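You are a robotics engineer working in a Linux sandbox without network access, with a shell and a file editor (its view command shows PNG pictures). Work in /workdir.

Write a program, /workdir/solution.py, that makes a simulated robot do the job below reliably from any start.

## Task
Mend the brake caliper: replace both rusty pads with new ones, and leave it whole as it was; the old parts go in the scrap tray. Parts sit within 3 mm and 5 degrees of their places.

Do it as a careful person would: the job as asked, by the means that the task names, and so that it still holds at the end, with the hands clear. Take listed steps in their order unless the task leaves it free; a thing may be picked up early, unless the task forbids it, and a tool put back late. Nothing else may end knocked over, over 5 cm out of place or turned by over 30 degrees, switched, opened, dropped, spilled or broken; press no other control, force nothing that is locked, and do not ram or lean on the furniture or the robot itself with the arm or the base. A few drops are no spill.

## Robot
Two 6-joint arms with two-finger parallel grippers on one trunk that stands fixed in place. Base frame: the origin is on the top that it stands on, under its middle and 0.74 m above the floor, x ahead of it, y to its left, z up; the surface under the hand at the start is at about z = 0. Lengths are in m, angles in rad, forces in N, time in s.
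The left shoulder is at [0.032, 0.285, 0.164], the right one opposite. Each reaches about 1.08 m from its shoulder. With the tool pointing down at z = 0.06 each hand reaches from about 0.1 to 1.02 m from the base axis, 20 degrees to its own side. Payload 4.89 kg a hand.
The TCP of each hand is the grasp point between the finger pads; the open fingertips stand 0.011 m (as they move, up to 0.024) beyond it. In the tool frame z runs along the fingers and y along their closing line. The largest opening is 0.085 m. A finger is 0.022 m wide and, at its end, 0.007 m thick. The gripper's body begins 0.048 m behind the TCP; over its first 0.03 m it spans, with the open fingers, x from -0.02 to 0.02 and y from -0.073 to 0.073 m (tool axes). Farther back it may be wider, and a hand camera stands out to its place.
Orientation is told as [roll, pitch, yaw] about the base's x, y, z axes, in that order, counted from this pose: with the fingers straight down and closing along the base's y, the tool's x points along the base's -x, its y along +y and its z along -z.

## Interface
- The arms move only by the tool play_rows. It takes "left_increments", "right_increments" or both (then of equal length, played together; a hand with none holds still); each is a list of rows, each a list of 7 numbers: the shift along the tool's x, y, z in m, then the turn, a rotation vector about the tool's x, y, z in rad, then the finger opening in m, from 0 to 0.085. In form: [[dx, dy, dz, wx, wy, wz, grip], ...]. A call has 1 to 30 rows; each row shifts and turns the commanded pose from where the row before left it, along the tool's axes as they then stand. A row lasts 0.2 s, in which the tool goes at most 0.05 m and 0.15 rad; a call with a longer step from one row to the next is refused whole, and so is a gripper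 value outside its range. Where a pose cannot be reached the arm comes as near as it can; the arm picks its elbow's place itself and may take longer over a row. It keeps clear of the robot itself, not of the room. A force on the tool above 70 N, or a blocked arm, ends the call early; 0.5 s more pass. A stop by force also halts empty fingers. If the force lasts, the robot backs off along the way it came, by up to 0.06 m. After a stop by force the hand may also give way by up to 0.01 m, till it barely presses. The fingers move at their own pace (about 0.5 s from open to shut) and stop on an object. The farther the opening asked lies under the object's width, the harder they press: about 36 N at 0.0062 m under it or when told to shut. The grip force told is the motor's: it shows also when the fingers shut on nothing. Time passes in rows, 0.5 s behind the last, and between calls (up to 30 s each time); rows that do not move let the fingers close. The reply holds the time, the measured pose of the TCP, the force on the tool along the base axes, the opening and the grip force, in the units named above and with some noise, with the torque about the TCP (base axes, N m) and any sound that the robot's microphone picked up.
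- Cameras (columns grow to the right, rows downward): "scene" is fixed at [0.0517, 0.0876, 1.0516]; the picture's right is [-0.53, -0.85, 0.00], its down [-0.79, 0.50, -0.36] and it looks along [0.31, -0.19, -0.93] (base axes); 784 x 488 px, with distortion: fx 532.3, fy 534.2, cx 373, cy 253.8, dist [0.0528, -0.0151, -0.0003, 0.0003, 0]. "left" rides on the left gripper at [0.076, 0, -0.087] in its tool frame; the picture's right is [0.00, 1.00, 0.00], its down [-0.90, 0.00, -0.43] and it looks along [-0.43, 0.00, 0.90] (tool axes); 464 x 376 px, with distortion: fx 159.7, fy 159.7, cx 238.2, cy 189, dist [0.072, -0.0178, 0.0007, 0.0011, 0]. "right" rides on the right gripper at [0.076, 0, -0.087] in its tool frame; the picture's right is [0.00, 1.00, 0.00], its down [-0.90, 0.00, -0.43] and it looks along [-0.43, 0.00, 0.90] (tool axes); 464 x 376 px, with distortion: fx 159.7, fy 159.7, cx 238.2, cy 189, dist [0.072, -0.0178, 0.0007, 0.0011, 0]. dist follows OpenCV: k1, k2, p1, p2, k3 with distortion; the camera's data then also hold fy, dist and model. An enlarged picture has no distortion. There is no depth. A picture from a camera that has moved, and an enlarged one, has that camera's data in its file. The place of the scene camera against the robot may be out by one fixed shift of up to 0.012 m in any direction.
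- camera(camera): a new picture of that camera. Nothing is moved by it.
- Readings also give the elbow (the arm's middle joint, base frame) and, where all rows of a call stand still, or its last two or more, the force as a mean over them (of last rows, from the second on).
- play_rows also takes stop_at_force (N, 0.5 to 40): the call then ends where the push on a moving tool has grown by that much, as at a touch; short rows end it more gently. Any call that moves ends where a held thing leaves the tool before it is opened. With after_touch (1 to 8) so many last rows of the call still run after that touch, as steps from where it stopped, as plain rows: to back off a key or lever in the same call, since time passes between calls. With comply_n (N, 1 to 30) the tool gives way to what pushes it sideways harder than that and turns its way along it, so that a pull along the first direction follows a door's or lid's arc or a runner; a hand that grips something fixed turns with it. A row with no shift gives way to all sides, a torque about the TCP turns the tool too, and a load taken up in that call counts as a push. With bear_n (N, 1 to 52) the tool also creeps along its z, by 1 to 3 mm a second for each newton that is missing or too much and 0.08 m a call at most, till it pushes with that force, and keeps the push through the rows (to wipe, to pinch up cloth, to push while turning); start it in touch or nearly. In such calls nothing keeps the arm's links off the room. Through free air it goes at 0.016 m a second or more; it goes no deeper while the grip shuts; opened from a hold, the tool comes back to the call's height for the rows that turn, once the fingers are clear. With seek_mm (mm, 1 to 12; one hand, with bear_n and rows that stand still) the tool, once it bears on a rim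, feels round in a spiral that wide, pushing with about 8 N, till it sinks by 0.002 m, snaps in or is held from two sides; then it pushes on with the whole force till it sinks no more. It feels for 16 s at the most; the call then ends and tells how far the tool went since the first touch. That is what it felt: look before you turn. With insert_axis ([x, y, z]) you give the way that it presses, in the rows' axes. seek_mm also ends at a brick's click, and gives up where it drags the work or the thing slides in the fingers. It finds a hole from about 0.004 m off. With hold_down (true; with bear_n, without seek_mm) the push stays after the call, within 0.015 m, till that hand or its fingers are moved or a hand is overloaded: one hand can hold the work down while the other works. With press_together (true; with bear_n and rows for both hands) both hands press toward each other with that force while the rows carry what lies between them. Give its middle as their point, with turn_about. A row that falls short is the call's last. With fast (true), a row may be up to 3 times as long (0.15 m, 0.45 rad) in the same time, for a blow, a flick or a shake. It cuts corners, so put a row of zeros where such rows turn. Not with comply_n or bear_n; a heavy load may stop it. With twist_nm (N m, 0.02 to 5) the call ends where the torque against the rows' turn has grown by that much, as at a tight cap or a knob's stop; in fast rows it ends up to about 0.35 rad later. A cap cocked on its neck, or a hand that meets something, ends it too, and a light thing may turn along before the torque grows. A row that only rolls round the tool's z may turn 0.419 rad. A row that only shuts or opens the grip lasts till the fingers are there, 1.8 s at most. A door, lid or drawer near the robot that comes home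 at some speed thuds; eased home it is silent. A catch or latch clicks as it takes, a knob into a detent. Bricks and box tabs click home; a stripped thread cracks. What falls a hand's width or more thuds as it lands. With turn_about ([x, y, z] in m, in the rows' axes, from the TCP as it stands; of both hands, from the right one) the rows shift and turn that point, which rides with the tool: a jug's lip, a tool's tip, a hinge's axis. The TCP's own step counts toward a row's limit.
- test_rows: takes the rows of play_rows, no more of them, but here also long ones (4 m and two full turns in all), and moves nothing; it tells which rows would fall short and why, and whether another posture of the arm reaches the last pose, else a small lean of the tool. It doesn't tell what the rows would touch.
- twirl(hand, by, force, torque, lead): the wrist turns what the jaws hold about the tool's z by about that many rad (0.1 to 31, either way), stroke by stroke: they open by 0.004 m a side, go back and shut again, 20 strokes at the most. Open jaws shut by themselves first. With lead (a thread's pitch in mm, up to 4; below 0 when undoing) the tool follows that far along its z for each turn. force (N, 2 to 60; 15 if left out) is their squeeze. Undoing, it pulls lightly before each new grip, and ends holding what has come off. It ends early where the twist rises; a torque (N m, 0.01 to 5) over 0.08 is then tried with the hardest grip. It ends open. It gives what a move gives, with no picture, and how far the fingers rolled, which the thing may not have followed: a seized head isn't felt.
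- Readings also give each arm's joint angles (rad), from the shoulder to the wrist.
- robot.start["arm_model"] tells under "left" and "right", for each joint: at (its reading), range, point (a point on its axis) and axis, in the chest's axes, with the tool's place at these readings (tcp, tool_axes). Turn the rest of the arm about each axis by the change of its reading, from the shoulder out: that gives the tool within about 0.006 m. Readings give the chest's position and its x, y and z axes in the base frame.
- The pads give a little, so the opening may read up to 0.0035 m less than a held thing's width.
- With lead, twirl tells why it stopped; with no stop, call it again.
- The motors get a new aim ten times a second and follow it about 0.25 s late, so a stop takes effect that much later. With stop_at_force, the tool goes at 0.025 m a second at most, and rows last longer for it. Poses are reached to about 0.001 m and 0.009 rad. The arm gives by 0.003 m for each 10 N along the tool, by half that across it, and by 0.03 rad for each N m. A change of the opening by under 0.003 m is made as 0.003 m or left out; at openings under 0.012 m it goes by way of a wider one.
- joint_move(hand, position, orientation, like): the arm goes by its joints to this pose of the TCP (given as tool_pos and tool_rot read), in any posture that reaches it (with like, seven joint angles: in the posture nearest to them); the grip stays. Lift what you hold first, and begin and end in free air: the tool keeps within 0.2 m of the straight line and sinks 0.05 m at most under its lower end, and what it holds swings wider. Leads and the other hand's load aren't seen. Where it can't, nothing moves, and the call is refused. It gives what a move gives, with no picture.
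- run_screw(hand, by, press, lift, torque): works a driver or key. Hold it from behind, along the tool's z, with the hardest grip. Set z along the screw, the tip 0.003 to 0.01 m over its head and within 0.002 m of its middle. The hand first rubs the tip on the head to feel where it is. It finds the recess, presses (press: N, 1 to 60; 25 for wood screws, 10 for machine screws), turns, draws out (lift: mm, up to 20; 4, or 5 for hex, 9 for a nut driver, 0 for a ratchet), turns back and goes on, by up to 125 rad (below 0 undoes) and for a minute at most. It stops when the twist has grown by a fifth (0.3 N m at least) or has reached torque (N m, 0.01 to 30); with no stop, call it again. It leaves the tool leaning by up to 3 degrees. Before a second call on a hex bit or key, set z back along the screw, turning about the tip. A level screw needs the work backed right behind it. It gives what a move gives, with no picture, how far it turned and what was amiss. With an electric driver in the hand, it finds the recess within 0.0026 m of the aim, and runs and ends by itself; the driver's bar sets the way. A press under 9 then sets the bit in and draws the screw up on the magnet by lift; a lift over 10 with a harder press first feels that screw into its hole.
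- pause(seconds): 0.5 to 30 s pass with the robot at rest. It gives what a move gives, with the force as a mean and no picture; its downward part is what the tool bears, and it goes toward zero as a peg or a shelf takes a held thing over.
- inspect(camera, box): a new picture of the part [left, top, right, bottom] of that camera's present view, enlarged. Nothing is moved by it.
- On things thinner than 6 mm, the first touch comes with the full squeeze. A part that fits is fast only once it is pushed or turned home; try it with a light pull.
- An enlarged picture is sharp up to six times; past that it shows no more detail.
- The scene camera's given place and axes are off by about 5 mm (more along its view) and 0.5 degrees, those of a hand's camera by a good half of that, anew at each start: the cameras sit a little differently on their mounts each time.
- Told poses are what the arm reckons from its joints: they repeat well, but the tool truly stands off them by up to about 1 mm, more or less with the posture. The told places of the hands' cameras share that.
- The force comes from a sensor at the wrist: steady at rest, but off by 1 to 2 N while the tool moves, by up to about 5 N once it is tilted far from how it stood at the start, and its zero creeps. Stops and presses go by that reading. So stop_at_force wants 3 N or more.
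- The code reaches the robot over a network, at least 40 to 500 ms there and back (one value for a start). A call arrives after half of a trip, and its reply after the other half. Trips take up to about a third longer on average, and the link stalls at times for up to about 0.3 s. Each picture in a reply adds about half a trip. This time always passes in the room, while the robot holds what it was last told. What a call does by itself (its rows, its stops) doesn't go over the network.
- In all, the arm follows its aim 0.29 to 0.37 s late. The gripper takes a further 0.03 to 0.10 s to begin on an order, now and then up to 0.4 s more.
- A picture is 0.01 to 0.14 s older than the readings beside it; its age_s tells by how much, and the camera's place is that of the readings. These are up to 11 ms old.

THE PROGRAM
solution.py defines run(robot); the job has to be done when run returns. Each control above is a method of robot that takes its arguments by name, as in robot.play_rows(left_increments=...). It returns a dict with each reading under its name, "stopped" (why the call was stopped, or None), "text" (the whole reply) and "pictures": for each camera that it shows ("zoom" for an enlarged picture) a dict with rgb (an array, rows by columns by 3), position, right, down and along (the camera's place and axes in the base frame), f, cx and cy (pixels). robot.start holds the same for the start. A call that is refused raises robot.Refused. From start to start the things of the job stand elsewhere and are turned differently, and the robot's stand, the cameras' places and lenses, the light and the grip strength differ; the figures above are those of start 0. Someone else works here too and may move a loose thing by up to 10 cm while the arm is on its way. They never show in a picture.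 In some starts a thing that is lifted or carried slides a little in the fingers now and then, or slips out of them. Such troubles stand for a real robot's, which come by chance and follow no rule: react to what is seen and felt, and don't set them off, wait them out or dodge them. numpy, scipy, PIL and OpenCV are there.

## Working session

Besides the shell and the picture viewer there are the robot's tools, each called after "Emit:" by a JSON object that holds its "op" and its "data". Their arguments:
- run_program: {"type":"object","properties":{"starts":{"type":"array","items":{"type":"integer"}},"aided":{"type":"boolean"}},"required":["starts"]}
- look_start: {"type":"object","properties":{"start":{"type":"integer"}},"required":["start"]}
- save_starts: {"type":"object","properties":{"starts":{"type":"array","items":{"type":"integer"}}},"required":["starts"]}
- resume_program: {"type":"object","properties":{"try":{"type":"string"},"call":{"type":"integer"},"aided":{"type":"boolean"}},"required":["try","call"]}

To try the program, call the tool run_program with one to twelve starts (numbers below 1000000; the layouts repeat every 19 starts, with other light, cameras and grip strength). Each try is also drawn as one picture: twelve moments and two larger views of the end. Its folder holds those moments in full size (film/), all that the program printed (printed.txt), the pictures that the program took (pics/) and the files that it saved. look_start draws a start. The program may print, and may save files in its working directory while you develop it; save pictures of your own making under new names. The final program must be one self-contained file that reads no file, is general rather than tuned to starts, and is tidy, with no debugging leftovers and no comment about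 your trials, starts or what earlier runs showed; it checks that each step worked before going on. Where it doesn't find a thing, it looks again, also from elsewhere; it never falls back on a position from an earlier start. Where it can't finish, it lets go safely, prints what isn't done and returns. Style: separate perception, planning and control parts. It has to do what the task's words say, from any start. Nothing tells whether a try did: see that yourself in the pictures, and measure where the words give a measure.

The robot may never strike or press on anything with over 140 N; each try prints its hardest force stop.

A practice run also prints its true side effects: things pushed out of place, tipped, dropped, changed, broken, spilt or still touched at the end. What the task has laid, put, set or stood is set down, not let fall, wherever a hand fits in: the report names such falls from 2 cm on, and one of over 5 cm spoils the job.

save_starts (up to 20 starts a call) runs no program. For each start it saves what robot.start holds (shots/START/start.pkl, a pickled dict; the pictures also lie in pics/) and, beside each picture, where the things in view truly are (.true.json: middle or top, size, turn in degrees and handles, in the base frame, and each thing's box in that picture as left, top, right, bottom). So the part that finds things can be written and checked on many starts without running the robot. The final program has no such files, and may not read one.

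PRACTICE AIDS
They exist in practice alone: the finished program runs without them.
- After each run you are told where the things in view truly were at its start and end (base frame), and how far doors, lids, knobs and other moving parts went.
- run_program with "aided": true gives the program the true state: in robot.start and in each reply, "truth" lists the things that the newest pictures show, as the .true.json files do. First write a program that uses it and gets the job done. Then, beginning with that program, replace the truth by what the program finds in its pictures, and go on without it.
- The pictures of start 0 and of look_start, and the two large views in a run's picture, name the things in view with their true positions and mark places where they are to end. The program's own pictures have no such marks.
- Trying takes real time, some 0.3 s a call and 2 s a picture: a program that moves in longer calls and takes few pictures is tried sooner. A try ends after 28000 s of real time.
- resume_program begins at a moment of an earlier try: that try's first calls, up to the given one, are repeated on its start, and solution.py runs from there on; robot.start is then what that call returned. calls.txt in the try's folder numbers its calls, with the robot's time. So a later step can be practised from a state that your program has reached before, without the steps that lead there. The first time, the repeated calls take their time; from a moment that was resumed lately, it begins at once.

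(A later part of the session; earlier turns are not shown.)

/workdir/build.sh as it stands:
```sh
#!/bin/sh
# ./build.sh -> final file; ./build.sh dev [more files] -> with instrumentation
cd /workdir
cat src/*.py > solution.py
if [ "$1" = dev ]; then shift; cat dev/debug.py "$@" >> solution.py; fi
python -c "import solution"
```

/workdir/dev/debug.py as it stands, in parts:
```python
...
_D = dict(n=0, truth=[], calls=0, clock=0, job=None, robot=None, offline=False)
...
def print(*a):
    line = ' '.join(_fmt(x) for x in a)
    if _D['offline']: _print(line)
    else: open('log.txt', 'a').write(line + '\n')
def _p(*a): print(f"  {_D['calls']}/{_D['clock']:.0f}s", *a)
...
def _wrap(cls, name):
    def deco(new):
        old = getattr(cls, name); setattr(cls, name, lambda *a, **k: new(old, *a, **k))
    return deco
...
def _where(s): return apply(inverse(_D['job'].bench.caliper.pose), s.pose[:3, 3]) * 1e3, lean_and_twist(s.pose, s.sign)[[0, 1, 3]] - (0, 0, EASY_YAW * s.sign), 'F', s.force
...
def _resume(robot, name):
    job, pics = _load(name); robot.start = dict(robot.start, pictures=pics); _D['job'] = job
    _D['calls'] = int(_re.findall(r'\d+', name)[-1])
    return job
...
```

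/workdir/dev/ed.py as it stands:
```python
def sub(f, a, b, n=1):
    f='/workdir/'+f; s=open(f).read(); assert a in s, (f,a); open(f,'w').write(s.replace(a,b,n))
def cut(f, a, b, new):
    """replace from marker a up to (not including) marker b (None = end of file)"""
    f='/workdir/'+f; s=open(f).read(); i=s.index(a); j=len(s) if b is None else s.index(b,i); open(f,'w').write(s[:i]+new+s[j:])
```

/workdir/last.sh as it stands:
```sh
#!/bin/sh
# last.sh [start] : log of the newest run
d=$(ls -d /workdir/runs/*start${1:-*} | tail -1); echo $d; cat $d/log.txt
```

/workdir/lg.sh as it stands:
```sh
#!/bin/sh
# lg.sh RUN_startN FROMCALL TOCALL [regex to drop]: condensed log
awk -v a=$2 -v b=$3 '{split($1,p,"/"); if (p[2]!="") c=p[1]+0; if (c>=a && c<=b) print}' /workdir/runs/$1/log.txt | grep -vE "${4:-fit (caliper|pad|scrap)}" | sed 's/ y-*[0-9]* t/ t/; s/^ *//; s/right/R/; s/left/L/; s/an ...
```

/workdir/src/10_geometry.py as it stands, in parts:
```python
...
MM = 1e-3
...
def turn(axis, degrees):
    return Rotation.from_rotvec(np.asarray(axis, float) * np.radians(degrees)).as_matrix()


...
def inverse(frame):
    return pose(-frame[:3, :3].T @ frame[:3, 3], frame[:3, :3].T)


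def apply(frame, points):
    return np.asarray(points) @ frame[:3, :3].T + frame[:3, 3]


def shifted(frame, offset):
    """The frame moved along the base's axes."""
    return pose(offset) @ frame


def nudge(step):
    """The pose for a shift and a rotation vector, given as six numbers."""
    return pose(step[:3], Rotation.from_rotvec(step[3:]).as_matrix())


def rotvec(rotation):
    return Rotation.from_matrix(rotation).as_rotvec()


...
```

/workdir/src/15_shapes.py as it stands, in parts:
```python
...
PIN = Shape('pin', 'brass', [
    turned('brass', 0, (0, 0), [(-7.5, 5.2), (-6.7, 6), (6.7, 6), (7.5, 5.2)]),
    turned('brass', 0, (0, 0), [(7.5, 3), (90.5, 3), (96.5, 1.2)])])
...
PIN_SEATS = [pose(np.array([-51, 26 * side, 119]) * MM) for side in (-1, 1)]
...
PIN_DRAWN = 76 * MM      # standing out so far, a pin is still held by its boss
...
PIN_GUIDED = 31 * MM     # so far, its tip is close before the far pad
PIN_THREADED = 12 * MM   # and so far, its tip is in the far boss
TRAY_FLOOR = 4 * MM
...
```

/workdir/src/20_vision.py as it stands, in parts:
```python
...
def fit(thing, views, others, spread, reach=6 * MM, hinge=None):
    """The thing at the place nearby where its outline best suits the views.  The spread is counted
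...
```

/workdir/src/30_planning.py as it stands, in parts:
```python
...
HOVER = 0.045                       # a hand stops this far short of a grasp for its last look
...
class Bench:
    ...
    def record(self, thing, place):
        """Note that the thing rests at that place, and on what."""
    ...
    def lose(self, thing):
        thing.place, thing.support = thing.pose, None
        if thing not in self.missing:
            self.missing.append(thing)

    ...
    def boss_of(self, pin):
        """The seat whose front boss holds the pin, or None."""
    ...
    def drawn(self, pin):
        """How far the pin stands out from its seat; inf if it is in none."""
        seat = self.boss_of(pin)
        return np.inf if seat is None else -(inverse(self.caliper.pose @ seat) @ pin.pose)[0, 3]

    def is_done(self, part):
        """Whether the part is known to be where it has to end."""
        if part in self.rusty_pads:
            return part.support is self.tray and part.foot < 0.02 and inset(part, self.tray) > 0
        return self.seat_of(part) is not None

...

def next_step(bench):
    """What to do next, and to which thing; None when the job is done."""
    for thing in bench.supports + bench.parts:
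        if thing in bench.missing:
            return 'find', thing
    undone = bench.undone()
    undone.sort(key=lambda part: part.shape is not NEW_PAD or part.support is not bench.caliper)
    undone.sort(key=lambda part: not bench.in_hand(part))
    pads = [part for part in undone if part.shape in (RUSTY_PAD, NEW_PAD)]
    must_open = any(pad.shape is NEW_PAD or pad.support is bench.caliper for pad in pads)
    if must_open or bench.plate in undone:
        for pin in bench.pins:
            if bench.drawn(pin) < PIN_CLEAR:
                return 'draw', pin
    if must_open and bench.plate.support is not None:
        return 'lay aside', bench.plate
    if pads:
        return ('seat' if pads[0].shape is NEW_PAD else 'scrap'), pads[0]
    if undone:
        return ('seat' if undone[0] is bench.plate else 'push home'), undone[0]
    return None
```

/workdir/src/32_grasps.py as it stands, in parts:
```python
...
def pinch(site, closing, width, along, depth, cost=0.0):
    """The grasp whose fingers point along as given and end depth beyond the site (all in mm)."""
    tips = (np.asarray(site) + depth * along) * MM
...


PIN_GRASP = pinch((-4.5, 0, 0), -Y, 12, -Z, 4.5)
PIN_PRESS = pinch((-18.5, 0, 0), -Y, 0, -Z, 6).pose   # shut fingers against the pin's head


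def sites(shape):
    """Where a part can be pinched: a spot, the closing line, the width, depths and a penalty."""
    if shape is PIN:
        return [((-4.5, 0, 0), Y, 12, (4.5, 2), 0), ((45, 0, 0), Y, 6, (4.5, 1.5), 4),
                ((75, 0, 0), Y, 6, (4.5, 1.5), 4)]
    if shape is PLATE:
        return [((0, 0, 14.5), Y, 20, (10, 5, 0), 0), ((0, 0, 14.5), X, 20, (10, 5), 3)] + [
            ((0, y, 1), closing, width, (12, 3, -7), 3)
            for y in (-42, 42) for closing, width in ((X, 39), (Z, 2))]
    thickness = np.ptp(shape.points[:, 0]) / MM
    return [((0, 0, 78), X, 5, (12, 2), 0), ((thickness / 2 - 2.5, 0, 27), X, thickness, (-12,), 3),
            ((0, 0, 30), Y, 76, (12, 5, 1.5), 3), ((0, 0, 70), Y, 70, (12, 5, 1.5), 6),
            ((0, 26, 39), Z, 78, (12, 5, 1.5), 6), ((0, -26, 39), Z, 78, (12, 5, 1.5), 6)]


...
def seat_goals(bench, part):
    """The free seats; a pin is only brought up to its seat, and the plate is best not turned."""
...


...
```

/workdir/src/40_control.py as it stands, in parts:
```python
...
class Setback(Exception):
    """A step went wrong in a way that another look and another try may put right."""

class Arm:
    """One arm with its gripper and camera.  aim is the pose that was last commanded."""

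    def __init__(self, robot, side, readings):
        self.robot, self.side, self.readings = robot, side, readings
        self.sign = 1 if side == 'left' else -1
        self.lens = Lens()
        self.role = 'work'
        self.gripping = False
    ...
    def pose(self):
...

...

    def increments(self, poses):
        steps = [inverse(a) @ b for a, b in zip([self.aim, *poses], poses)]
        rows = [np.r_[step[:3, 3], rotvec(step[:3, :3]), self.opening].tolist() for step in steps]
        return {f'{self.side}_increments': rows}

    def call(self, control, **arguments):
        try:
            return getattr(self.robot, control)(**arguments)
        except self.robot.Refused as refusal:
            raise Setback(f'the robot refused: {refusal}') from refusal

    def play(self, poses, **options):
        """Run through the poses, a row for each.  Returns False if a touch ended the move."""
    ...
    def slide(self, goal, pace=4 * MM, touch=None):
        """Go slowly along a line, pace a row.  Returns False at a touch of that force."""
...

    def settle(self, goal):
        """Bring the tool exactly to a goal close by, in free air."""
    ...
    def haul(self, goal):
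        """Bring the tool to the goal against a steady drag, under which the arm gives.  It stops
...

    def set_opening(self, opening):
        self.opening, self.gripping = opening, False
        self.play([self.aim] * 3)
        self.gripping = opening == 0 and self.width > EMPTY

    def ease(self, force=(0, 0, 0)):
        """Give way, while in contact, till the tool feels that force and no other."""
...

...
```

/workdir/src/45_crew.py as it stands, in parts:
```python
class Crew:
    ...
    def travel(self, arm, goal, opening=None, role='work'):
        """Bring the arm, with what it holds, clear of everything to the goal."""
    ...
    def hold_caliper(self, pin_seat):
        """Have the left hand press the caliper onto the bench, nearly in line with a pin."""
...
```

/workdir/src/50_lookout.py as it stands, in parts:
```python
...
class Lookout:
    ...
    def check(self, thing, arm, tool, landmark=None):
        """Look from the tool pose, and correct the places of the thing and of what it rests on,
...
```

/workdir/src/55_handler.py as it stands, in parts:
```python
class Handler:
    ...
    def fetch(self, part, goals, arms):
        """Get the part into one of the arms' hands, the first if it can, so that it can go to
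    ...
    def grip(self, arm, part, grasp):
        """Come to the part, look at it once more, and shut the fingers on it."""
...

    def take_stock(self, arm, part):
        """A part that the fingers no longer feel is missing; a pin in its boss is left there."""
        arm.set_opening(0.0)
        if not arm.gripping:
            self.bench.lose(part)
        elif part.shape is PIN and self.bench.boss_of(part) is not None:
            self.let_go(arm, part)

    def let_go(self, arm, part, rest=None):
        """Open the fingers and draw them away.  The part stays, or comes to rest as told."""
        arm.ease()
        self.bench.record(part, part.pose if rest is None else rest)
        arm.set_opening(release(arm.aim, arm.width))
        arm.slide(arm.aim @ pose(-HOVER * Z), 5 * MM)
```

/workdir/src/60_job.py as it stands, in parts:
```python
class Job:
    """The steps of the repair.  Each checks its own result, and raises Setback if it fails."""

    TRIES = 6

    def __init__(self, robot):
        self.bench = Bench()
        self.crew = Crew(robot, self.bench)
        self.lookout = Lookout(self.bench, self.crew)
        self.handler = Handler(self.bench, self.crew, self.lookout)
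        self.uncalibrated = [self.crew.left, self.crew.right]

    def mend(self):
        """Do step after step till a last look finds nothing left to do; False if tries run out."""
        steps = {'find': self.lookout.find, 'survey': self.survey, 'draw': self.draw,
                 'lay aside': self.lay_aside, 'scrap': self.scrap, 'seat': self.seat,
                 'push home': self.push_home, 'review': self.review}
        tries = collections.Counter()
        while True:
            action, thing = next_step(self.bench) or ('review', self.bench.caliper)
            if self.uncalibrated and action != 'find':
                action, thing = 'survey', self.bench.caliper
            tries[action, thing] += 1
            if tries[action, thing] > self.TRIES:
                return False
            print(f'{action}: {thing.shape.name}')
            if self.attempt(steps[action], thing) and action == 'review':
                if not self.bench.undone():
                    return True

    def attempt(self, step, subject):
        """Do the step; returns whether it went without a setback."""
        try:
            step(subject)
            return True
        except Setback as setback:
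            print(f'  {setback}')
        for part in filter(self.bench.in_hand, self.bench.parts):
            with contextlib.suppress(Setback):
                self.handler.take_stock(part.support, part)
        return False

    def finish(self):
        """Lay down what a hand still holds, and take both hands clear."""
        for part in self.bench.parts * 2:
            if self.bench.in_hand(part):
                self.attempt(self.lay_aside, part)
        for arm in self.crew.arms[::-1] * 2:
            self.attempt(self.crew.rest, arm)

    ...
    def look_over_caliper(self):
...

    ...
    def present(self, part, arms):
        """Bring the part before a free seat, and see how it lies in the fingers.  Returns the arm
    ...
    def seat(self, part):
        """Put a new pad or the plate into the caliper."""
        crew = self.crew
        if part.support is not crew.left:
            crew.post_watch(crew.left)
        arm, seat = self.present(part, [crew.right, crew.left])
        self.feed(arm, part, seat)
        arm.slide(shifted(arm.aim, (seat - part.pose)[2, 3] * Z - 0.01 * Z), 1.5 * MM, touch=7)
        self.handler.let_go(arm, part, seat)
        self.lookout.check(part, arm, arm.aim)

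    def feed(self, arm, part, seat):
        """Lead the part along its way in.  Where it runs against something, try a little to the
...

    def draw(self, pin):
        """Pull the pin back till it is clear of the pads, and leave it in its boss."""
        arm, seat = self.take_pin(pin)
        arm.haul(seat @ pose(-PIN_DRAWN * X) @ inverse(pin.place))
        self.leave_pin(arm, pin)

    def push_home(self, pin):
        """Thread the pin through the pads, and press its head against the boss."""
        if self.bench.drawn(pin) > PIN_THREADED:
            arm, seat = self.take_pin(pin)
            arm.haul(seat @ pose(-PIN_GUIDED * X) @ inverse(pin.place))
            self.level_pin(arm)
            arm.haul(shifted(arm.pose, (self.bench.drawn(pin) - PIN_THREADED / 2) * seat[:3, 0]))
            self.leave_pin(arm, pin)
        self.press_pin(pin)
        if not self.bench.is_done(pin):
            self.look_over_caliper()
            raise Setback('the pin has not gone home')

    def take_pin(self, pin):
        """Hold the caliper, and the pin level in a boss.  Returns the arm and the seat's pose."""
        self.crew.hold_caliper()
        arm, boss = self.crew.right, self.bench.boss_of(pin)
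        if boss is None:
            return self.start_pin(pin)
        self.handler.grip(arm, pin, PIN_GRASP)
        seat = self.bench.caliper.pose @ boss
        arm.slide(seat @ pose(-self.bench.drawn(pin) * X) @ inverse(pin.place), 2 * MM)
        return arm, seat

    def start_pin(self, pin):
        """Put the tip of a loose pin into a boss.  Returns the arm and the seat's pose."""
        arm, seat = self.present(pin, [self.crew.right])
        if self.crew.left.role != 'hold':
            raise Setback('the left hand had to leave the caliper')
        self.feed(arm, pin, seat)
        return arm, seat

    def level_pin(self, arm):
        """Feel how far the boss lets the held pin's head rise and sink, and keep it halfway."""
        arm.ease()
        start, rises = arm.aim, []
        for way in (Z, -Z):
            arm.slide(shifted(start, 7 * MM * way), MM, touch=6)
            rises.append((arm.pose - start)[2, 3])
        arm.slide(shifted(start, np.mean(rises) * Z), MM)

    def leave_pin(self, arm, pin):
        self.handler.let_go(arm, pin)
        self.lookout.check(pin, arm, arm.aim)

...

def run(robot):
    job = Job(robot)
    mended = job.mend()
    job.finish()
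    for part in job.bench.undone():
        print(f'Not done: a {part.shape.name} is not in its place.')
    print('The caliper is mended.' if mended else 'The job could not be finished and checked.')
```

```bash
cd /workdir && ls runs/021_start101/state* && cat > /tmp/e.py <<'E'
from ed import *
cut('src/40_control.py', '    def increments(', '    def call(', '''    def increments(self, poses):
        """The rows that lead through the poses.  Each makes up for the rounding of the last."""
        rows, reached = [], self.aim
        for goal in poses:
            step = inverse(reached) @ goal
            row = np.r_[step[:3, 3].round(4), rotvec(step[:3, :3]).round(3)]
            rows.append([*row.tolist(), float(self.opening)])
            reached = reached @ nudge(row)
        return {f'{self.side}_increments': rows}

''')
E
PYTHONPATH=dev python /tmp/e.py
cat > dev/x_rock.py <<'E'
def _main(robot):
    job = _resume(robot, '/workdir/runs/021_start101/state_048.pkl'); b = job.bench; arm = job.crew.right
    pin = b.pins[0]
    seat = b.caliper.pose @ PIN_SEATS[0]; x = seat[:3, 0]
    def true_out():
        robot.camera(camera='right')
        c = min((t['centre'] for t in _D['truth'] if t['name'] == 'retaining pin'), key=lambda c: c[1])
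        return (44.5 * MM - apply(inverse(seat), c)[0]) / MM
    def regrip(d):
        arm.ease(); arm.set_opening(0.022); out = true_out()
        g = seat @ pose((-out * MM, 0, 0.0007)) @ PIN_GRASP.pose
        arm.aim = arm.pose; arm.slide(g); arm.settle(g); arm.set_opening(0.012 - d * MM); arm.play([arm.aim] * 3)
        return out
    for d in (3,):
        for adv, n, deg in ((3, 3, 0), (1.5, 6, 30), (3, 3, 30), (0.6, 8, 30), (0.8, 10, 10)):
            out0 = out = regrip(d); log = []
            out += 2; arm.slide(seat @ pose(-out * MM * X) @ PIN_GRASP.pose); x0 = _where(arm)[0][0]
            for k in range(n):
                out += adv
                arm.slide(seat @ pose(-out * MM * X, turn(X, deg * (k % 2 == 0))) @ PIN_GRASP.pose)
                log.append(f'{arm.force @ x:.0f}')
            _p('rock', d, adv, deg, *log, f'tool {x0 - _where(arm)[0][0]:.1f} pin {true_out() - out0:.1f}')
    print('end')
E
./build.sh dev dev/x_rock.py
```

```text
runs/021_start101/state_000.pkl
runs/021_start101/state_004.pkl
runs/021_start101/state_007.pkl
runs/021_start101/state_010.pkl
runs/021_start101/state_048.pkl
runs/021_start101/state_081.pkl
runs/021_start101/state_082.pkl
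runs/021_start101/state_085.pkl
```

Emit:
{"op": "resume_program", "data": {"try": "021_start101", "call": 48, "aided": true}}

```text
start 101: the program ran to its end; ended at 264 s after 86 calls; force stops 0; side effects: pad caliper is still touched; pad pin is still touched; picture: runs/022_start101/film.png
truly, at the start (base frame, m): new blue pad middle [0.388, -0.231, 0.054], turned -110.0 degrees; new blue pad middle [0.334, -0.21, 0.054], turned 70.0 degrees; anti-rattle plate middle [0.28, -0.01, 0.123], turned -90.0 degrees; retaining pin middle [0.274, 0.016, 0.119], turned -90.0 degrees; retaining pin middle [0.274, -0.036, 0.119], turned -90.0 degrees; rusty pad middle [0.303, -0.01, 0.096], turned -90.0 degrees; rusty pad middle [0.257, -0.01, 0.096], turned 90.0 degrees; scrap tray inside top [0.265, 0.245, 0.004], turned -90.0 degrees; leaflet middle [0.574, -0.011, 0.133], turned -90.0 degrees; pad stand middle [0.361, -0.221, 0.017], turned -110.0 degrees; four-piston caliper middle [0.28, -0.01, 0.065], turned -90.0 degrees; firing order chart middle [0.861, -0.01, 0.133], turned 90.0 degrees
truly, at the end (base frame, m): new blue pad middle [0.388, -0.231, 0.054], turned -110.0 degrees; new blue pad middle [0.334, -0.21, 0.054], turned 70.0 degrees; anti-rattle plate middle [0.28, -0.01, 0.123], turned -90.0 degrees; retaining pin middle [0.273, 0.016, 0.119], turned -90.0 degrees; retaining pin middle [0.263, -0.036, 0.119], turned -90.0 degrees; rusty pad middle [0.302, -0.01, 0.096], turned -90.0 degrees; rusty pad middle [0.257, -0.01, 0.096], turned 90.0 degrees; four-piston caliper middle [0.28, -0.01, 0.065], turned -90.0 degrees; leaflet middle [0.574, -0.011, 0.133], turned -90.0 degrees; pad stand middle [0.361,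 -0.221, 0.017], turned -110.0 degrees; scrap tray middle [0.265, 0.245, 0.014], turned -90.0 degrees
end
```

```bash
cd /workdir && ./last.sh | grep -v "jaws 22" | cut -c1-130
```

```text
/workdir/runs/022_start101
  52/111s right jaws 9>11.9 17N [-55.5 -26.1 139] [-0.1 0 179.9] F [2 0.7 0.4]
  58/117s rock 3 3 0 11 10 10 tool 8.4 pin 0.0
  67/128s right jaws 9>11.9 16N [-55.6 -25.7 139] [-0.2 -0.1 179.9] F [0.9 1 0.2]
  76/155s rock 3 1.5 30 7 8 7 8 10 8 tool 8.6 pin 3.0
  85/166s right jaws 9>11.6 17N [-58.5 -25.9 138.5] [-0.1 0 180.1] F [1.1 0.3 0.5]
  91/181s rock 3 3 30 9 10 9 tool 8.0 pin 2.0
  102/197s right jaws 9>11.6 17N [-60.4 -26.1 138.7] [-0.2 0.2 180.1] F [1.1 0.6 -0.1]
  113/231s rock 3 0.6 30 6 6 5 7 6 7 2 4 tool 5.6 pin 2.0
  121/241s right jaws 9>11.6 18N [-62.2 -26 139] [0 -0.1 179.9] F [0.6 0.4 0.2]
  134/264s rock 3 0.8 10 10 10 9 10 9 10 9 9 10 10 tool 7.5 pin 4.0
end
  134/264s END cpu 1s wall 305s
```

```bash
cd /workdir && python - <<'E'
s=open('dev/x_rock.py').read()
s=s.replace("for d in (3,):","for d in (3.6,):").replace("for adv, n, deg in ((3, 3, 0), (1.5, 6, 30), (3, 3, 30), (0.6, 8, 30), (0.8, 10, 10)):","for adv, n, deg, side in ((2, 4, 10, 0*Y), (0.8, 10, 10, 0*Y), (0.8, 10, 4, 0*Y), (2, 4, 0, 4*MM*Y), (2, 4, 0, 4*MM*Z)):")
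s=s.replace("pose(-out * MM * X, turn(X, deg * (k % 2 == 0)))","pose(-out * MM * X + side * (-1) ** k, turn(X, deg * (k % 2 == 0)))")
open('dev/x_rock.py','w').write(s)
E
./build.sh dev dev/x_rock.py
```

```text
(no output)
```

Emit:
{"op": "resume_program", "data": {"try": "021_start101", "call": 48, "aided": true}}

```text
start 101: the program ran to its end; ended at 224 s after 88 calls; force stops 0; side effects: pad caliper is still touched; pad pin is still touched; picture: runs/023_start101/film.png
truly, at the start (base frame, m): new blue pad middle [0.388, -0.231, 0.054], turned -110.0 degrees; new blue pad middle [0.334, -0.21, 0.054], turned 70.0 degrees; anti-rattle plate middle [0.28, -0.01, 0.123], turned -90.0 degrees; retaining pin middle [0.274, 0.016, 0.119], turned -90.0 degrees; retaining pin middle [0.274, -0.036, 0.119], turned -90.0 degrees; rusty pad middle [0.303, -0.01, 0.096], turned -90.0 degrees; rusty pad middle [0.257, -0.01, 0.096], turned 90.0 degrees; scrap tray inside top [0.265, 0.245, 0.004], turned -90.0 degrees; leaflet middle [0.574, -0.011, 0.133], turned -90.0 degrees; pad stand middle [0.361, -0.221, 0.017], turned -110.0 degrees; four-piston caliper middle [0.28, -0.01, 0.065], turned -90.0 degrees; firing order chart middle [0.861, -0.01, 0.133], turned 90.0 degrees
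truly, at the end (base frame, m): new blue pad middle [0.388, -0.231, 0.054], turned -110.0 degrees; new blue pad middle [0.334, -0.21, 0.054], turned 70.0 degrees; anti-rattle plate middle [0.28, -0.01, 0.123], turned -90.0 degrees; retaining pin middle [0.273, 0.016, 0.119], turned -90.0 degrees; retaining pin middle [0.269, -0.036, 0.119], turned -90.0 degrees; rusty pad middle [0.302, -0.01, 0.096], turned -90.0 degrees; rusty pad middle [0.257, -0.01, 0.096], turned 90.0 degrees; four-piston caliper middle [0.28, -0.01, 0.065], turned -90.0 degrees; leaflet middle [0.574, -0.011, 0.133], turned -90.0 degrees; pad stand middle [0.361, -0.221, 0.017], turned -110.0 degrees; scrap tray middle [0.265, 0.245, 0.014], turned -90.0 degrees
end
```

```bash
cd /workdir && ./last.sh | grep -v "jaws 22" | cut -c1-70
```

```text
/workdir/runs/023_start101
  52/111s right jaws 8>11.9 17N [-55.5 -26.1 139] [-0.1 0 179.9] F [2 
  59/121s rock 3.6 2 10 11 10 8 10 tool 7.8 pin 1.0
  68/132s right jaws 8>11.6 18N [-57.4 -25.9 138.7] [0.1 -0.2 180.1] F
  81/155s rock 3.6 0.8 10 7 11 10 10 10 9 7 8 10 7 tool 7.3 pin 2.0
  91/167s right jaws 8>11.6 18N [-58.4 -25.7 138.8] [0 -0.5 179.8] F [
  104/184s rock 3.6 0.8 4 10 10 11 10 11 10 11 10 10 10 tool 7.4 pin 2
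  111/193s right jaws 8>11.6 18N [-60.6 -25.8 138.7] [0 -0.1 179.7] F 
  118/202s rock 3.6 2 0 11 10 10 9 tool 6.9 pin 0.0
  129/215s right jaws 8>11.6 18N [-61.1 -25.9 138.2] [-0.1 0.3 179.7] 
  136/224s rock 3.6 2 0 11 7 7 6 tool 7.2 pin 0.0
end
  136/224s END cpu 1s wall 219s
```

```bash
cd /workdir && cat > /tmp/e.py <<'E'
from ed import *
cut('src/32_grasps.py', 'PIN_GRASP = ', 'def sites(', '''PIN_GRASP = pinch((-4.5, 0, 0), -Y, 12, -Z, 4.5)
PIN_PRESS = pinch((-18.5, 0, 0), -Y, 0, -Z, 6)._replace(opening=0.0)   # shut, behind the head
PIN_FORK = pinch((18.5, 0, 0), -Y, 7.5, -Z, 7)   # astride the shaft, before the head


''')
sub('src/15_shapes.py', "PIN_THREADED = 12 * MM ", "PIN_NECK = 28 * MM       # so far, the fingers fit between its head and the boss\nPIN_THREADED = 12 * MM ")
sub('src/40_control.py', "    def set_opening(", '''    def wriggle(self, frame, length):
        """Pull slowly against the frame's x while rocking about it, which eases a tight fit."""
        tool = inverse(frame) @ self.aim
        self.play([frame @ pose(-way * X, turn(X, 10 - 2.5 * abs(row % 8 - 4))) @ tool
                   for row, way in enumerate(np.arange(0, length, 0.15 * MM))])

    def set_opening(''')
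cut('src/60_job.py', '    def draw(', '    def level_pin(', '''    def draw(self, pin):
        """Pull the pin back till it is clear of the pads, and leave it in its boss.  A pin that
        is too tight for a plain pull is rocked out till the fingers can get before its head."""
        out = self.bench.drawn(pin)
        if out > PIN_NECK:
            self.shove_pin(pin, PIN_FORK, PIN_DRAWN)
            return
        arm, seat = self.take_pin(pin)
        if self.tries['draw', pin] > 1:
            arm.wriggle(seat, PIN_NECK + 0.012 - out)
        else:
            arm.haul(seat @ pose(-PIN_DRAWN * X) @ inverse(pin.place))
        self.handler.leave(arm, pin)

    def push_home(self, pin):
        """Thread the pin through the pads, and press its head against the boss."""
        if self.bench.drawn(pin) > PIN_THREADED:
            arm, seat = self.take_pin(pin)
            arm.haul(seat @ pose(-PIN_GUIDED * X) @ inverse(pin.place))
            self.level_pin(arm)
            arm.haul(shifted(arm.pose, (self.bench.drawn(pin) - PIN_THREADED / 2) * seat[:3, 0]))
            self.handler.leave(arm, pin)
        self.shove_pin(pin, PIN_PRESS, -1.2 * MM)
        if not self.bench.is_done(pin):
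            self.look_over_caliper()
            raise Setback('the pin has not gone home')

    def secure(self, pin):
        """Have the caliper held for work on a pin in its boss.  Returns the seat's pose."""
        boss = self.bench.boss_of(pin)
        if boss is None:
            raise Setback('the pin is not in its boss')
        self.crew.hold_caliper(boss)
        return boss

    def take_pin(self, pin):
        """Hold the caliper, and the pin level in a boss.  Returns the arm and the seat's pose."""
        if self.bench.boss_of(pin) is None:
            return self.start_pin(pin)
        arm, boss = self.crew.right, self.secure(pin)
        self.handler.grip(arm, pin, PIN_GRASP)
        seat = self.bench.caliper.pose @ boss
        arm.slide(levelled(pin, seat) @ inverse(pin.place), 2 * MM)
        return arm, seat

    def start_pin(self, pin):
        """Put the tip of a loose pin into a boss.  Returns the arm and the seat's pose."""
        arms = [self.crew.right]
        _, goal = self.handler.fetch(pin, seat_goals(self.bench, pin), arms)
        self.crew.hold_caliper(inverse(self.bench.caliper.pose) @ goal.rest)
        arm, seat = self.present(pin, arms)
        self.feed(arm, pin, seat)
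        return arm, seat

''')
sub('src/60_job.py', "Returns the seat's pose.\"\"\"\n        boss =", "Returns that boss's seat.\"\"\"\n        boss =")
sub('src/60_job.py', "            arm.haul(shifted(arm.pose, (self.bench.drawn(pin) - PIN_THREADED / 2) * seat[:3, 0]))\n",
 "            arm.haul(shifted(arm.pose, (stand_out(pin, seat) - PIN_THREADED / 2) * seat[:3, 0]))\n")
cut('src/60_job.py', '    def leave_pin(', '\n\ndef run(', '''    def shove_pin(self, pin, fingers, out):
        """Bear on the pin's head with the side of the fingers till it stands out so far."""
        arm, seat = self.crew.right, self.bench.caliper.pose @ self.secure(pin)
        onward = np.sign(stand_out(pin, seat) - out) * seat[:3, 0]
        contact = pose(pin.pose[:3, 3], seat[:3, :3]) @ fingers.pose
        beside = shifted(contact, -4 * MM * onward)
        self.crew.travel(arm, shifted(beside, HOVER * Z), fingers.opening)
        if arm.slide(beside, touch=5):
            arm.set_opening(fingers.width)
            arm.slide(shifted(contact, 3 * MM * onward), 2 * MM)
            arm.slide(shifted(levelled(pin, seat) @ fingers.pose, 4 * MM * onward), 2 * MM)
            arm.haul(seat @ pose(-out * X) @ fingers.pose)
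            arm.slide(shifted(arm.pose, -4 * MM * onward))
            arm.set_opening(fingers.opening)
        arm.slide(shifted(arm.aim, HOVER * Z), 6 * MM)
        self.lookout.check(pin, arm, arm.aim)
''')
sub('src/60_job.py', "    TRIES = 6\n", "    TRIES = 8\n")
sub('src/60_job.py', "        tries = collections.Counter()\n", "")
sub('src/60_job.py', "            tries[action, thing] += 1\n            if tries[action, thing]", "            self.tries[action, thing] += 1\n            if self.tries[action, thing]")
sub('src/60_job.py', "        self.uncalibrated = [self.crew.left, self.crew.right]\n", "        self.uncalibrated = [self.crew.left, self.crew.right]\n        self.tries = collections.Counter()\n")
sub('src/60_job.py', "        self.handler.let_go(arm, part, seat)\n        self.lookout.check(part, arm, arm.aim)\n", "        self.handler.leave(arm, part, seat)\n")
cut('src/55_handler.py', '    def take_stock(', '    def let_go(', '''    def take_stock(self, arm, part):
        """A pin in its boss is left there; a part that the fingers no longer feel is missing."""
        if part.shape is PIN and self.bench.boss_of(part) is not None:
            self.leave(arm, part)
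            return
        arm.set_opening(0.0)
        if not arm.gripping:
            self.bench.lose(part)

    def leave(self, arm, part, rest=None):
        """Let go of the part, and see where it has stayed."""
        self.let_go(arm, part, rest)
        self.lookout.check(part, arm, arm.aim)

''')
sub('src/30_planning.py', "        return np.inf if seat is None else -(inverse(self.caliper.pose @ seat) @ pin.pose)[0, 3]\n", "        return np.inf if seat is None else stand_out(pin, self.caliper.pose @ seat)\n")
sub('src/30_planning.py', "def next_step(", '''def stand_out(pin, seat):
    return -(inverse(seat) @ pin.pose)[0, 3]


def levelled(pin, seat):
    """The pin's pose once it is in line with the seat."""
    return seat @ pose(-stand_out(pin, seat) * X)


def next_step(''')
E
PYTHONPATH=dev python /tmp/e.py
cat > dev/x_weak.py <<'E'
@_wrap(Handler, 'grip')
def _(old, s, arm, part, grasp):
    old(s, arm, part, grasp)
    if part.shape is PIN:
        arm.opening = 0.02; arm.play([arm.aim] * 3)
        arm.opening = 0.0078; arm.play([arm.aim] * 6); _p('weak', arm.readings['right_grip_force'])
@_wrap(Arm, 'play')
def _(old, s, *a, **k):
    r = old(s, *a, **k)
    if s.gripping and s.opening == 0.0078 and s.width < 0.0085: s.gripping = False; raise Setback('weak lost')
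    return r
E
./build.sh dev dev/x_weak.py
```

```text
(no output)
```

Emit:
{"op": "run_program", "data": {"starts": [101,3], "aided": true}}

```text
start 101: the program ran to its end; ended at 1193 s after 568 calls; force stops 0; side effects: none; picture: runs/024_start101/film.png
truly, at the start (base frame, m): new blue pad middle [0.388, -0.231, 0.054], turned -110.0 degrees; new blue pad middle [0.334, -0.21, 0.054], turned 70.0 degrees; anti-rattle plate middle [0.28, -0.01, 0.123], turned -90.0 degrees; retaining pin middle [0.274, 0.016, 0.119], turned -90.0 degrees; retaining pin middle [0.274, -0.036, 0.119], turned -90.0 degrees; rusty pad middle [0.303, -0.01, 0.096], turned -90.0 degrees; rusty pad middle [0.257, -0.01, 0.096], turned 90.0 degrees; scrap tray inside top [0.265, 0.245, 0.004], turned -90.0 degrees; leaflet middle [0.574, -0.011, 0.133], turned -90.0 degrees; pad stand middle [0.361, -0.221, 0.017], turned -110.0 degrees; four-piston caliper middle [0.28, -0.01, 0.065], turned -90.0 degrees; firing order chart middle [0.861, -0.01, 0.133], turned 90.0 degrees
truly, at the end (base frame, m): new blue pad middle [0.297, -0.008, 0.096], turned -90.0 degrees; new blue pad middle [0.262, -0.008, 0.096], turned 90.0 degrees; anti-rattle plate middle [0.279, -0.008, 0.123], turned -90.0 degrees; retaining pin middle [0.197, 0.018, 0.114], turned -91.0 degrees; retaining pin middle [0.198, -0.035, 0.119], turned -89.0 degrees; rusty pad middle [0.298, 0.289, 0.008], turned 0.0 degrees; rusty pad middle [0.266, 0.201, 0.008], turned 90.0 degrees; scrap tray inside top [0.265, 0.245, 0.004], turned -90.0 degrees; leaflet middle [0.574, -0.011, 0.133], turned -90.0 degrees; pad stand middle [0.361, -0.22, 0.017], turned -111.0 degrees
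the right arm stopped in row 4 (right hand): the held thing  | the right arm stopped in row 20 (right hand): the held thing | the right arm stopped in row 13 (right hand): the held thing | the right arm stopped in row 5 (right hand): the held thing  | the right arm stopped in row 6 (right hand): the held thing  | The job could not be finished and checked.

start 3: the program ran to its end; ended at 1429 s after 569 calls; force stops 0; side effects: none; picture: runs/024_start3/film.png
truly, at the start (base frame, m): new blue pad middle [0.25, -0.301, 0.054], turned -98.0 degrees; new blue pad middle [0.192, -0.293, 0.054], turned 82.0 degrees; anti-rattle plate middle [0.28, -0.06, 0.123], turned -90.0 degrees; retaining pin middle [0.274, -0.034, 0.119], turned -90.0 degrees; retaining pin middle [0.274, -0.086, 0.119], turned -90.0 degrees; rusty pad middle [0.303, -0.06, 0.096], turned -90.0 degrees; rusty pad middle [0.257, -0.06, 0.096], turned 90.0 degrees; scrap tray inside top [0.265, 0.195, 0.004], turned -90.0 degrees; leaflet middle [0.519, -0.167, 0.133], turned -77.0 degrees; pad stand middle [0.221, -0.297, 0.017], turned -98.0 degrees; four-piston caliper middle [0.28, -0.06, 0.065], turned -90.0 degrees; firing order chart middle [0.861, -0.06, 0.133], turned 90.0 degrees; scrap tray middle [0.265, 0.195, 0.014], turned -90.0 degrees
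truly, at the end (base frame, m): new blue pad middle [0.299, -0.059, 0.096], turned -90.0 degrees; new blue pad middle [0.263, -0.06, 0.096], turned 90.0 degrees; anti-rattle plate middle [0.28, -0.06, 0.123], turned -90.0 degrees; retaining pin middle [0.275, -0.033, 0.12], turned -90.0 degrees; retaining pin middle [0.275, -0.085, 0.119], turned -89.0 degrees; rusty pad middle [0.266, 0.152, 0.008], turned -90.0 degrees; rusty pad middle [0.245, 0.245, 0.008], turned 180.0 degrees; scrap tray inside top [0.265, 0.195, 0.004], turned -90.0 degrees; leaflet middle [0.519, -0.167, 0.133], turned -77.0 degrees
the rusty pad is not where it was expected | the right arm stopped in row 5 (right hand): the held thing  | the right arm stopped in row 9 (right hand): the held thing  | the right arm stopped in row 5 (right hand): the held thing  | the right arm stopped in row 3 (right hand): the held thing  | The caliper is mended.
```

```bash
cd /workdir && ./lg.sh 024_start101 40 150 'fit (caliper|pad|scrap)|jaws' | cut -c1-100; echo ...; ./lg.sh 024_start101 380 470 'fit (caliper|pad|scrap)|jaws 2' | cut -c1-100
```

```text
44/96s fit pin v2 0.73/0.59 [-50.7 -26 119.4] [0 1.7 0] err [0.7 0.2 -1] t90
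53/113s weak 18.8
56/117s STOP the held thing L the tool; the comman R [200.9 -35.2 139] F [1.6 1 0.1]
the R arm stopped in row 4 (right hand): the held thing L the tool; the commanded pose is now the me
61/123s fit pin v2 0.68/0.58 [-50.4 -26.5 120.7] [0 5.4 1.6] err [0.6 1.2 -2.5] t90
draw: pin
65/128s fit pin v2 0.75/0.62 [-50.7 -26 119.3] [0 1 0] err [0.6 0.3 -0.5] t90
71/141s weak 19.2
78/181s STOP the held thing L the tool; the comman R [200.2 -36.2 138.9] F [0.6 0.4 0]
the R arm stopped in row 20 (right hand): the held thing L the tool; the commanded pose is now the m
83/187s fit pin v2 0.72/0.56 [-59 -26.2 120] [0 2.5 0.3] err [0.8 0.7 -1.9] t89
draw: pin
87/192s fit pin v2 0.73/0.52 [-59.6 -26 119.3] [0 0.9 -0.1] err [0.2 0.6 -1.3] t89
96/209s weak 18.6
102/241s STOP the held thing L the tool; the comman R [196.9 -38.5 137.9] F [1.6 0.4 0]
the R arm stopped in row 13 (right hand): the held thing L the tool; the commanded pose is now the m
107/247s fit pin v2 0.74/0.72 [-62.5 -26.2 120.3] [0 3.5 1.2] err [1.2 0.7 -1.3] t90
draw: pin
111/252s fit pin v2 0.70/0.64 [-61.9 -26.1 121.1] [0 4.4 0.7] err [1.5 0.2 -1.3] t90
117/266s weak 16.9
124/302s STOP the held thing L the tool; the comman R [191.1 -36.6 138.4] F [0.3 0.8 -0.3]
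the R arm stopped in row 5 (right hand): the held thing L the tool; the commanded pose is now the me
129/309s fit pin v2 0.76/0.77 [-68.5 -26.9 121.7] [0 4.7 1.6] err [0.9 0.3 -0.9] t89
draw: pin
133/314s fit pin v2 0.73/0.61 [-67.8 -26.6 121.4] [0 4.2 1.1] err [1.7 0.1 -0.9] t89
142/331s weak 18.3
...
380/859s R jaws 0>20.1 28N [-79.3 -201.7 28.2] [0.2 -0.3 90.2] F [-0.4 0.9 1.9]
384/868s fit plate v2 0.88/0.82 [-0.5 0.1 163.8] [0.2 -0.1 0.2] err [1 0.2 0.8] t0
393/888s touch R [278.8 -8.7 140] F [0.5 1.5 0.8]
394/890s R jaws 32>32.0 0N [-0.7 0.2 140] [0 -0.2 0.2] F [0 0.7 0.4]
397/893s fit plate v2 0.90/0.91 [-0.6 0.3 112.4] [0 0 0.2] err [0.3 0.4 0.5] t0
push home: pin
401/908s touch L [324.1 -0.4 136.2] F [-0.3 1.7 0.9]
411/926s fit pin v2 0.78/0.71 [-126 -31.5 112] [0.3 -4.6 3.6] err [1 0.3 0.6] t95
418/940s R jaws 0>11.9 29N [-132 -31.9 131.3] [0.5 -4.5 183.6] F [0.7 2.2 0.5]
420/944s weak 18.7
423/949s STOP the held thing L the tool; the comman R [181.1 -34.8 138.6] F [-0.7 1.2 -0.6]
the R arm stopped in row 6 (right hand): the held thing L the tool; the commanded pose is now the me
424/951s R jaws 18>18.2 0N [-98.5 -25.9 138.7] [0.3 0.1 180.1] F [0.3 1.4 -0.3]
428/956s fit pin v2 0.73/0.69 [-126.2 -25.3 118] [0 -0.7 -0.4] err [1.1 0.6 0.6] t92
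push home: pin
432/961s fit pin v2 0.74/0.76 [-126.2 -25.7 116.6] [0 -1.5 -0.2] err [1.3 0.2 0.7] t93
439/974s R jaws 0>11.6 29N [-130.7 -26.1 135.7] [-0.1 -1.4 180.2] F [1.1 0.7 0.6]
441/978s weak 18.4
443/980s STOP the held thing L the tool; the comman R [159.9 -35.2 138.5] F [-0.1 1 0.1]
the R arm stopped in row 3 (right hand): the held thing L the tool; the commanded pose is now the me
448/986s fit pin v2 0.80/0.77 [-125.5 -26.7 109.4] [0 -6.6 0.5] err [1.5 -0.4 0.5] t97
push home: pin
452/991s fit pin v2 0.80/0.73 [-126.5 -27.1 109.1] [0 -6.5 0.7] err [1.1 0.7 0.1] t97
456/1001s R jaws 0>11.9 29N [-133.1 -27.4 128] [-0.3 -6.9 181.2] F [0.9 0.8 0.8]
458/1005s weak 18.4
461/1010s STOP the held thing L the tool; the comman R [182.7 -34.9 139.3] F [-2 0.7 -0.1]
the R arm stopped in row 6 (right hand): the held thing L the tool; the commanded pose is now the me
462/1012s R jaws 18>18.2 0N [-97.4 -25.9 139.1] [-0.3 -0.1 180.4] F [-0.3 1.5 -0.1]
466/1017s fit pin v2 0.74/0.71 [-126.4 -25.8 116.4] [0 -1.9 -0.1] err [0.9 0.5 -0.1] t93
push home: pin
470/1022s fit pin v2 0.76/0.74 [-126.1 -26 115.2] [0 -2.6 0] err [1.4 0.3 0.3] t94
```

```bash
cd /workdir && grep -nE "^[a-z]|^  [a-z]|SOUND|REJ" runs/024_start3/log.txt | cut -c1-90 | tr '\n' ';'
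```

```text
1:find: caliper;3:find: pad stand;5:find: scrap tray;7:survey: caliper;12:draw: pin;22:draw: pin;32:lay aside: anti-rattle plate;39:scrap: rusty pad;47:  146/391s REJECT rusty v2 0.35/0.26 [-47.4 350.8 9.5] [70.7 -69.8 66.6] err [-12.6 -0.;48:  the rusty pad is not where it was expected;49:find: rusty pad;51:scrap: rusty pad;60:seat: new pad;70:seat: new pad;80:seat: anti-rattle plate;89:push home: pin;107:push home: pin;114:  the right arm stopped in row 5 (right hand): the held thing left the tool; the comma;118:push home: pin;124:  the right arm stopped in row 9 (right hand): the held thing left the tool; the comma;128:push home: pin;136:  the right arm stopped in row 5 (right hand): the held thing left the tool; the comma;138:find: pin;140:  the right arm stopped in row 3 (right hand): the held thing left the tool; the comma;141:find: pin;143:push home: pin;153:  the right arm stopped in row 5 (right hand): the held thing left the tool; the comma;155:find: pin;157:push home: pin;167:  the right arm stopped in row 6 (right hand): the held thing left the tool; the comma;171:push home: pin;187:review: caliper;
```

```bash
cd /workdir && sed -n '39,50p;60,70p;128,165p' runs/024_start3/log.txt | grep -vE "fit (caliper|pad)" | sed 's/ y-*[0-9]* t/ t/; s/^ *//; s/right/R/' | cut -c1-110; ls runs/024_start3/fit_146*
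```

```text
scrap: rusty pad
127/337s fit rusty v2 0.74/0.94 [-24.1 0.3 50.2] [0 0 0] err [-0.1 -0.3 0.2] t0
131/348s left jaws 0>4.7 29N [-23.5 0 140] [-0.2 -0.2 -90.5] F [0.1 2 0.6]
134/358s fit scrap v1 0.94/0.94 [-14.7 254.9 0] [0 0 0.1] err [0.7 -0.7 0] t0
138/376s touch left [235.2 223.7 79.3] F [2.1 -0.1 -1.8]
141/382s left jaws 85>85.3 0N [-44.5 283.4 78.8] [41.9 -0.4 0] F [2 -0.2 -0.1]
146/391s fit scrap v2 0.94/0.94 [-15.2 254.3 0] [0 0 -0.1] err [0.2 -1.3 0] t0
146/391s REJECT rusty v2 0.35/0.26 [-47.4 350.8 9.5] [70.7 -69.8 66.6] err [-12.6 -0.7 1.6] t90
the rusty pad is not where it was expected
find: rusty pad
154/406s fit rusty v3 0.81/0.84 [-35.1 351.1 8] [68.6 -69.3 69.9] err [0.4 -0.4 1.9] t90
seat: new pad
185/495s fit new v2 0.87/0.96 [-94.8 -231.1 9.5] [0.2 3 -7.4] err [-0.6 0.5 1.1] t3
192/511s R jaws 0>4.7 28N [-89.9 -228.2 98.5] [-14.4 4.8 82.9] F [0.6 0.2 0.2]
197/521s fit new v2 0.90/0.88 [-21.4 -0.3 153.5] [0.2 0 -0.5] err [-0.5 1 0.5] t0
205/550s touch R [255.2 -57.5 140.2] F [-0.2 0.9 -2.8]
207/553s R jaws 17>16.9 0N [-23.6 2.6 140.4] [-15 0.1 90.4] F [0.2 -0.8 0.1]
210/556s fit new v2 0.91/1.00 [-23.6 0 50.4] [0 0 0.2] err [-1.2 0.5 0.4] t1
seat: new pad
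push home: pin
377/949s fit pin v2 0.79/0.78 [-114.1 25.5 119.4] [0 0.3 0.4] err [1.2 -0.9 0.2] t92
384/965s R jaws 0>11.5 31N [-117.7 26.3 138.2] [-0.3 0.2 180.5] F [0.6 -0.9 -0.2]
386/970s weak 16.0
391/979s haul [-1.2 -0.1 -0.6] w11.5 [-85.3 26.1 138.9] [-0.4 0.2 180] F [-4.6 -1.8 -0.1]
395/989s touch R [194.7 -34.2 137.3] F [1 0.4 0.6]
397/993s STOP the held thing left the tool; the comman R [204.7 -35 141.7] F [-0.6 0.4 0.4]
the R arm stopped in row 5 (right hand): the held thing left the tool; the commanded pose is now the measured 
398/995s R jaws 0>0.0 21N [-75.1 25.6 142.5] [0.2 -0.2 180.4] F [-0.1 -0.1 2.6]
find: pin
402/1009s STOP the held thing left the tool; the comman R [204.5 -35.3 161.6] F [0.5 -0.3 -0.4]
the R arm stopped in row 3 (right hand): the held thing left the tool; the commanded pose is now the measured 
find: pin
411/1031s fit pin v3 0.79/0.71 [-99.7 24.9 114.3] [15.5 -5.5 1.3] err [0.3 -1.3 0.7] t95
push home: pin
415/1062s touch left [324 16.5 136.6] F [-1.5 1.9 0.4]
425/1086s fit pin v2 0.75/0.75 [-100.1 25.3 115] [0 -3.5 0.7] err [0.2 -0.7 -0.2] t95
430/1099s R jaws 0>11.5 31N [-105.7 25.5 134.1] [0.2 -3.3 181.2] F [0.4 -0.6 0.6]
432/1104s weak 15.6
435/1110s haul [-0.3 0.1 -0.7] w11.5 [-86.2 25.9 139] [0.2 1.1 180.4] F [-13.9 -0.5 -0.7]
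439/1118s touch R [193.8 -34.8 145.7] F [1.5 -0.4 -4]
440/1120s touch R [193.7 -34.7 145.2] F [2.1 -0.1 -3.4]
443/1125s STOP the held thing left the tool; the comman R [220.5 -35 144.8] F [0.3 -0.4 -0.3]
the R arm stopped in row 5 (right hand): the held thing left the tool; the commanded pose is now the measured 
444/1127s R jaws 0>0.0 25N [-59.4 25.5 145] [0.1 -0.1 180.2] F [0.6 -0.2 -0.1]
find: pin
456/1163s fit pin v3 0.74/0.70 [-88 24.1 116.7] [0.2 -3.8 2] err [0.3 -0.9 0.6] t94
push home: pin
460/1194s touch left [323.9 16.3 136.6] F [-1.3 1.6 0.5]
470/1218s fit pin v2 0.76/0.72 [-89.5 24.6 116.2] [0.1 -3.1 1.6] err [-0.9 -0.4 -0.4] t94
477/1234s R jaws 0>11.5 31N [-95.8 24.2 135.3] [-0.3 -3.3 181.9] F [0.8 1.7 0.6]
479/1239s weak 17.8
482/1244s haul [-0.2 0.3 -0.3] w11.5 [-86.3 25.7 138.6] [-0.4 0.8 180.3] F [-13.7 0.4 -0.7]
487/1253s touch R [193.8 -34.5 141.4] F [0.7 -0.5 -0.8]
488/1256s touch R [193.6 -33.7 134] F [1.2 0.3 0.3]
runs/024_start3/fit_146_022.jpg
runs/024_start3/fit_146_023.jpg
```

```bash
cd /workdir && cat > /tmp/e.py <<'E'
from ed import *
cut('src/60_job.py', '    def draw(', '    def shove_pin(', '''    def draw(self, pin):
        """Pull the pin back till it is clear of the pads, and leave it in its boss.  A pin that
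        is too tight for a plain pull is rocked out till the fingers can get before its head."""
        out = self.bench.drawn(pin)
        if out > PIN_NECK:
            self.shove_pin(pin, PIN_FORK, PIN_DRAWN)
            return
        with self.pinching(pin) as (arm, seat):
            if self.tries['draw', pin] > 1:
                arm.wriggle(seat, PIN_NECK + 0.012 - out)
            else:
                arm.haul(seat @ pose(-PIN_DRAWN * X) @ inverse(pin.place))

    def push_home(self, pin):
        """Thread the pin through the pads, and press its head against the boss."""
        if self.bench.drawn(pin) > PIN_THREADED:
            with self.pinching(pin) as (arm, seat):
                arm.haul(seat @ pose(-PIN_GUIDED * X) @ inverse(pin.place))
                arm.centre_in_play(Z)
                arm.haul(shifted(arm.pose, (stand_out(pin, seat) - PIN_THREADED / 2) * seat[:3, 0]))
        self.shove_pin(pin, PIN_PRESS, -1.2 * MM)
        if not self.bench.is_done(pin):
            self.look_over_caliper()
            raise Setback('the pin has not gone home')

    def secure(self, pin):
        """Have the caliper held for work on a pin in its boss.  Returns that boss's seat."""
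        boss = self.bench.boss_of(pin)
        if boss is None:
            raise Setback('the pin is not in its boss')
        self.crew.hold_caliper(boss)
        return boss

    @contextlib.contextmanager
    def pinching(self, pin):
        """Hold the pin level in a boss for a while; gives the arm and the seat's pose.  The head
        may slip through the fingers meanwhile, so a look tells how far the pin has gone."""
        arm = self.crew.right
        if self.bench.boss_of(pin) is None:
            seat = self.start_pin(arm, pin)
        else:
            boss = self.secure(pin)
            self.handler.grip(arm, pin, PIN_GRASP)
            seat = self.bench.caliper.pose @ boss
        with tolerating_setbacks():
            arm.slide(levelled(pin, seat) @ inverse(pin.place), 2 * MM)
            yield arm, seat
        self.handler.leave(arm, pin, levelled(pin, seat))

    def start_pin(self, arm, pin):
        """Put the tip of a loose pin into a boss.  Returns the seat's pose."""
        _, goal = self.handler.fetch(pin, seat_goals(self.bench, pin), [arm])
        self.crew.hold_caliper(inverse(self.bench.caliper.pose) @ goal.rest)
        _, seat = self.present(pin, [arm])
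        self.feed(arm, pin, seat)
        return seat

''')
cut('src/60_job.py', '    def attempt(', '    def finish(', '''    def attempt(self, step, subject):
        """Do the step; returns whether it went without a setback."""
        with tolerating_setbacks():
            step(subject)
            return True
        for part in filter(self.bench.in_hand, self.bench.parts):
            with tolerating_setbacks():
                self.handler.take_stock(part.support, part)
        return False

''')
sub('src/40_control.py', "class Arm:", '''@contextlib.contextmanager
def tolerating_setbacks():
    try:
        yield
    except Setback as setback:
        print(f'  {setback}')


class Arm:''')
sub('src/40_control.py', "    def set_opening(", '''    def centre_in_play(self, way):
        """Feel how far the held thing lets the tool go along a line, and stay halfway."""
        self.ease()
        start, ends = self.aim, []
        for side in (1, -1):
            self.slide(shifted(start, 7 * MM * side * way), MM, touch=6)
            ends.append((self.pose - start)[:3, 3] @ way)
            self.slide(start)
        self.slide(shifted(start, np.clip(np.mean(ends), -2.5 * MM, 2.5 * MM) * way), MM)

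    def set_opening(''')
cut('src/55_handler.py', '    def take_stock(', '    def leave(', '''    def take_stock(self, arm, part):
        """A part that the fingers no longer feel is missing."""
        arm.set_opening(0.0)
        if not arm.gripping:
            self.bench.lose(part)

''')
sub('src/55_handler.py', '''        arm.ease()
        self.bench.record(part, part.pose if rest is None else rest)
''', '''        self.bench.record(part, part.pose if rest is None else rest)
        arm.gripping = False
        arm.ease()
''')
E
PYTHONPATH=dev python /tmp/e.py; ./build.sh dev dev/x_weak.py; ls runs/024_start101/state* | tr '\n' ' ' | sed 's/runs.024_start101.//g'
```

```text
state_000.pkl state_004.pkl state_007.pkl state_010.pkl state_031.pkl state_061.pkl state_083.pkl state_107.pkl state_129.pkl state_156.pkl state_182.pkl state_195.pkl state_229.pkl state_254.pkl state_280.pkl state_309.pkl state_340.pkl state_368.pkl state_397.pkl state_428.pkl state_448.pkl state_466.pkl state_483.pkl state_504.pkl state_525.pkl state_543.pkl state_564.pkl state_565.pkl state_568.pkl 
```

```bash
cd /workdir && cat > resume.sh <<'E'
#!/bin/sh
# resume.sh RUN_startN CALL [extra files]: dev build that goes on from a saved state
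cd /workdir
cat > /tmp/x_resume.py <<F
def _main(robot):
    job = _resume(robot, '/workdir/runs/$1/state_$(printf %03d $2).pkl'); job.tries = collections.Counter()
    mended = job.mend(); job.finish(); print('mended', mended)
F
shift; shift
./build.sh dev /tmp/x_resume.py "$@"
E
chmod +x resume.sh; ./resume.sh 024_start101 397 dev/x_weak.py
```

```text
(no output)
```

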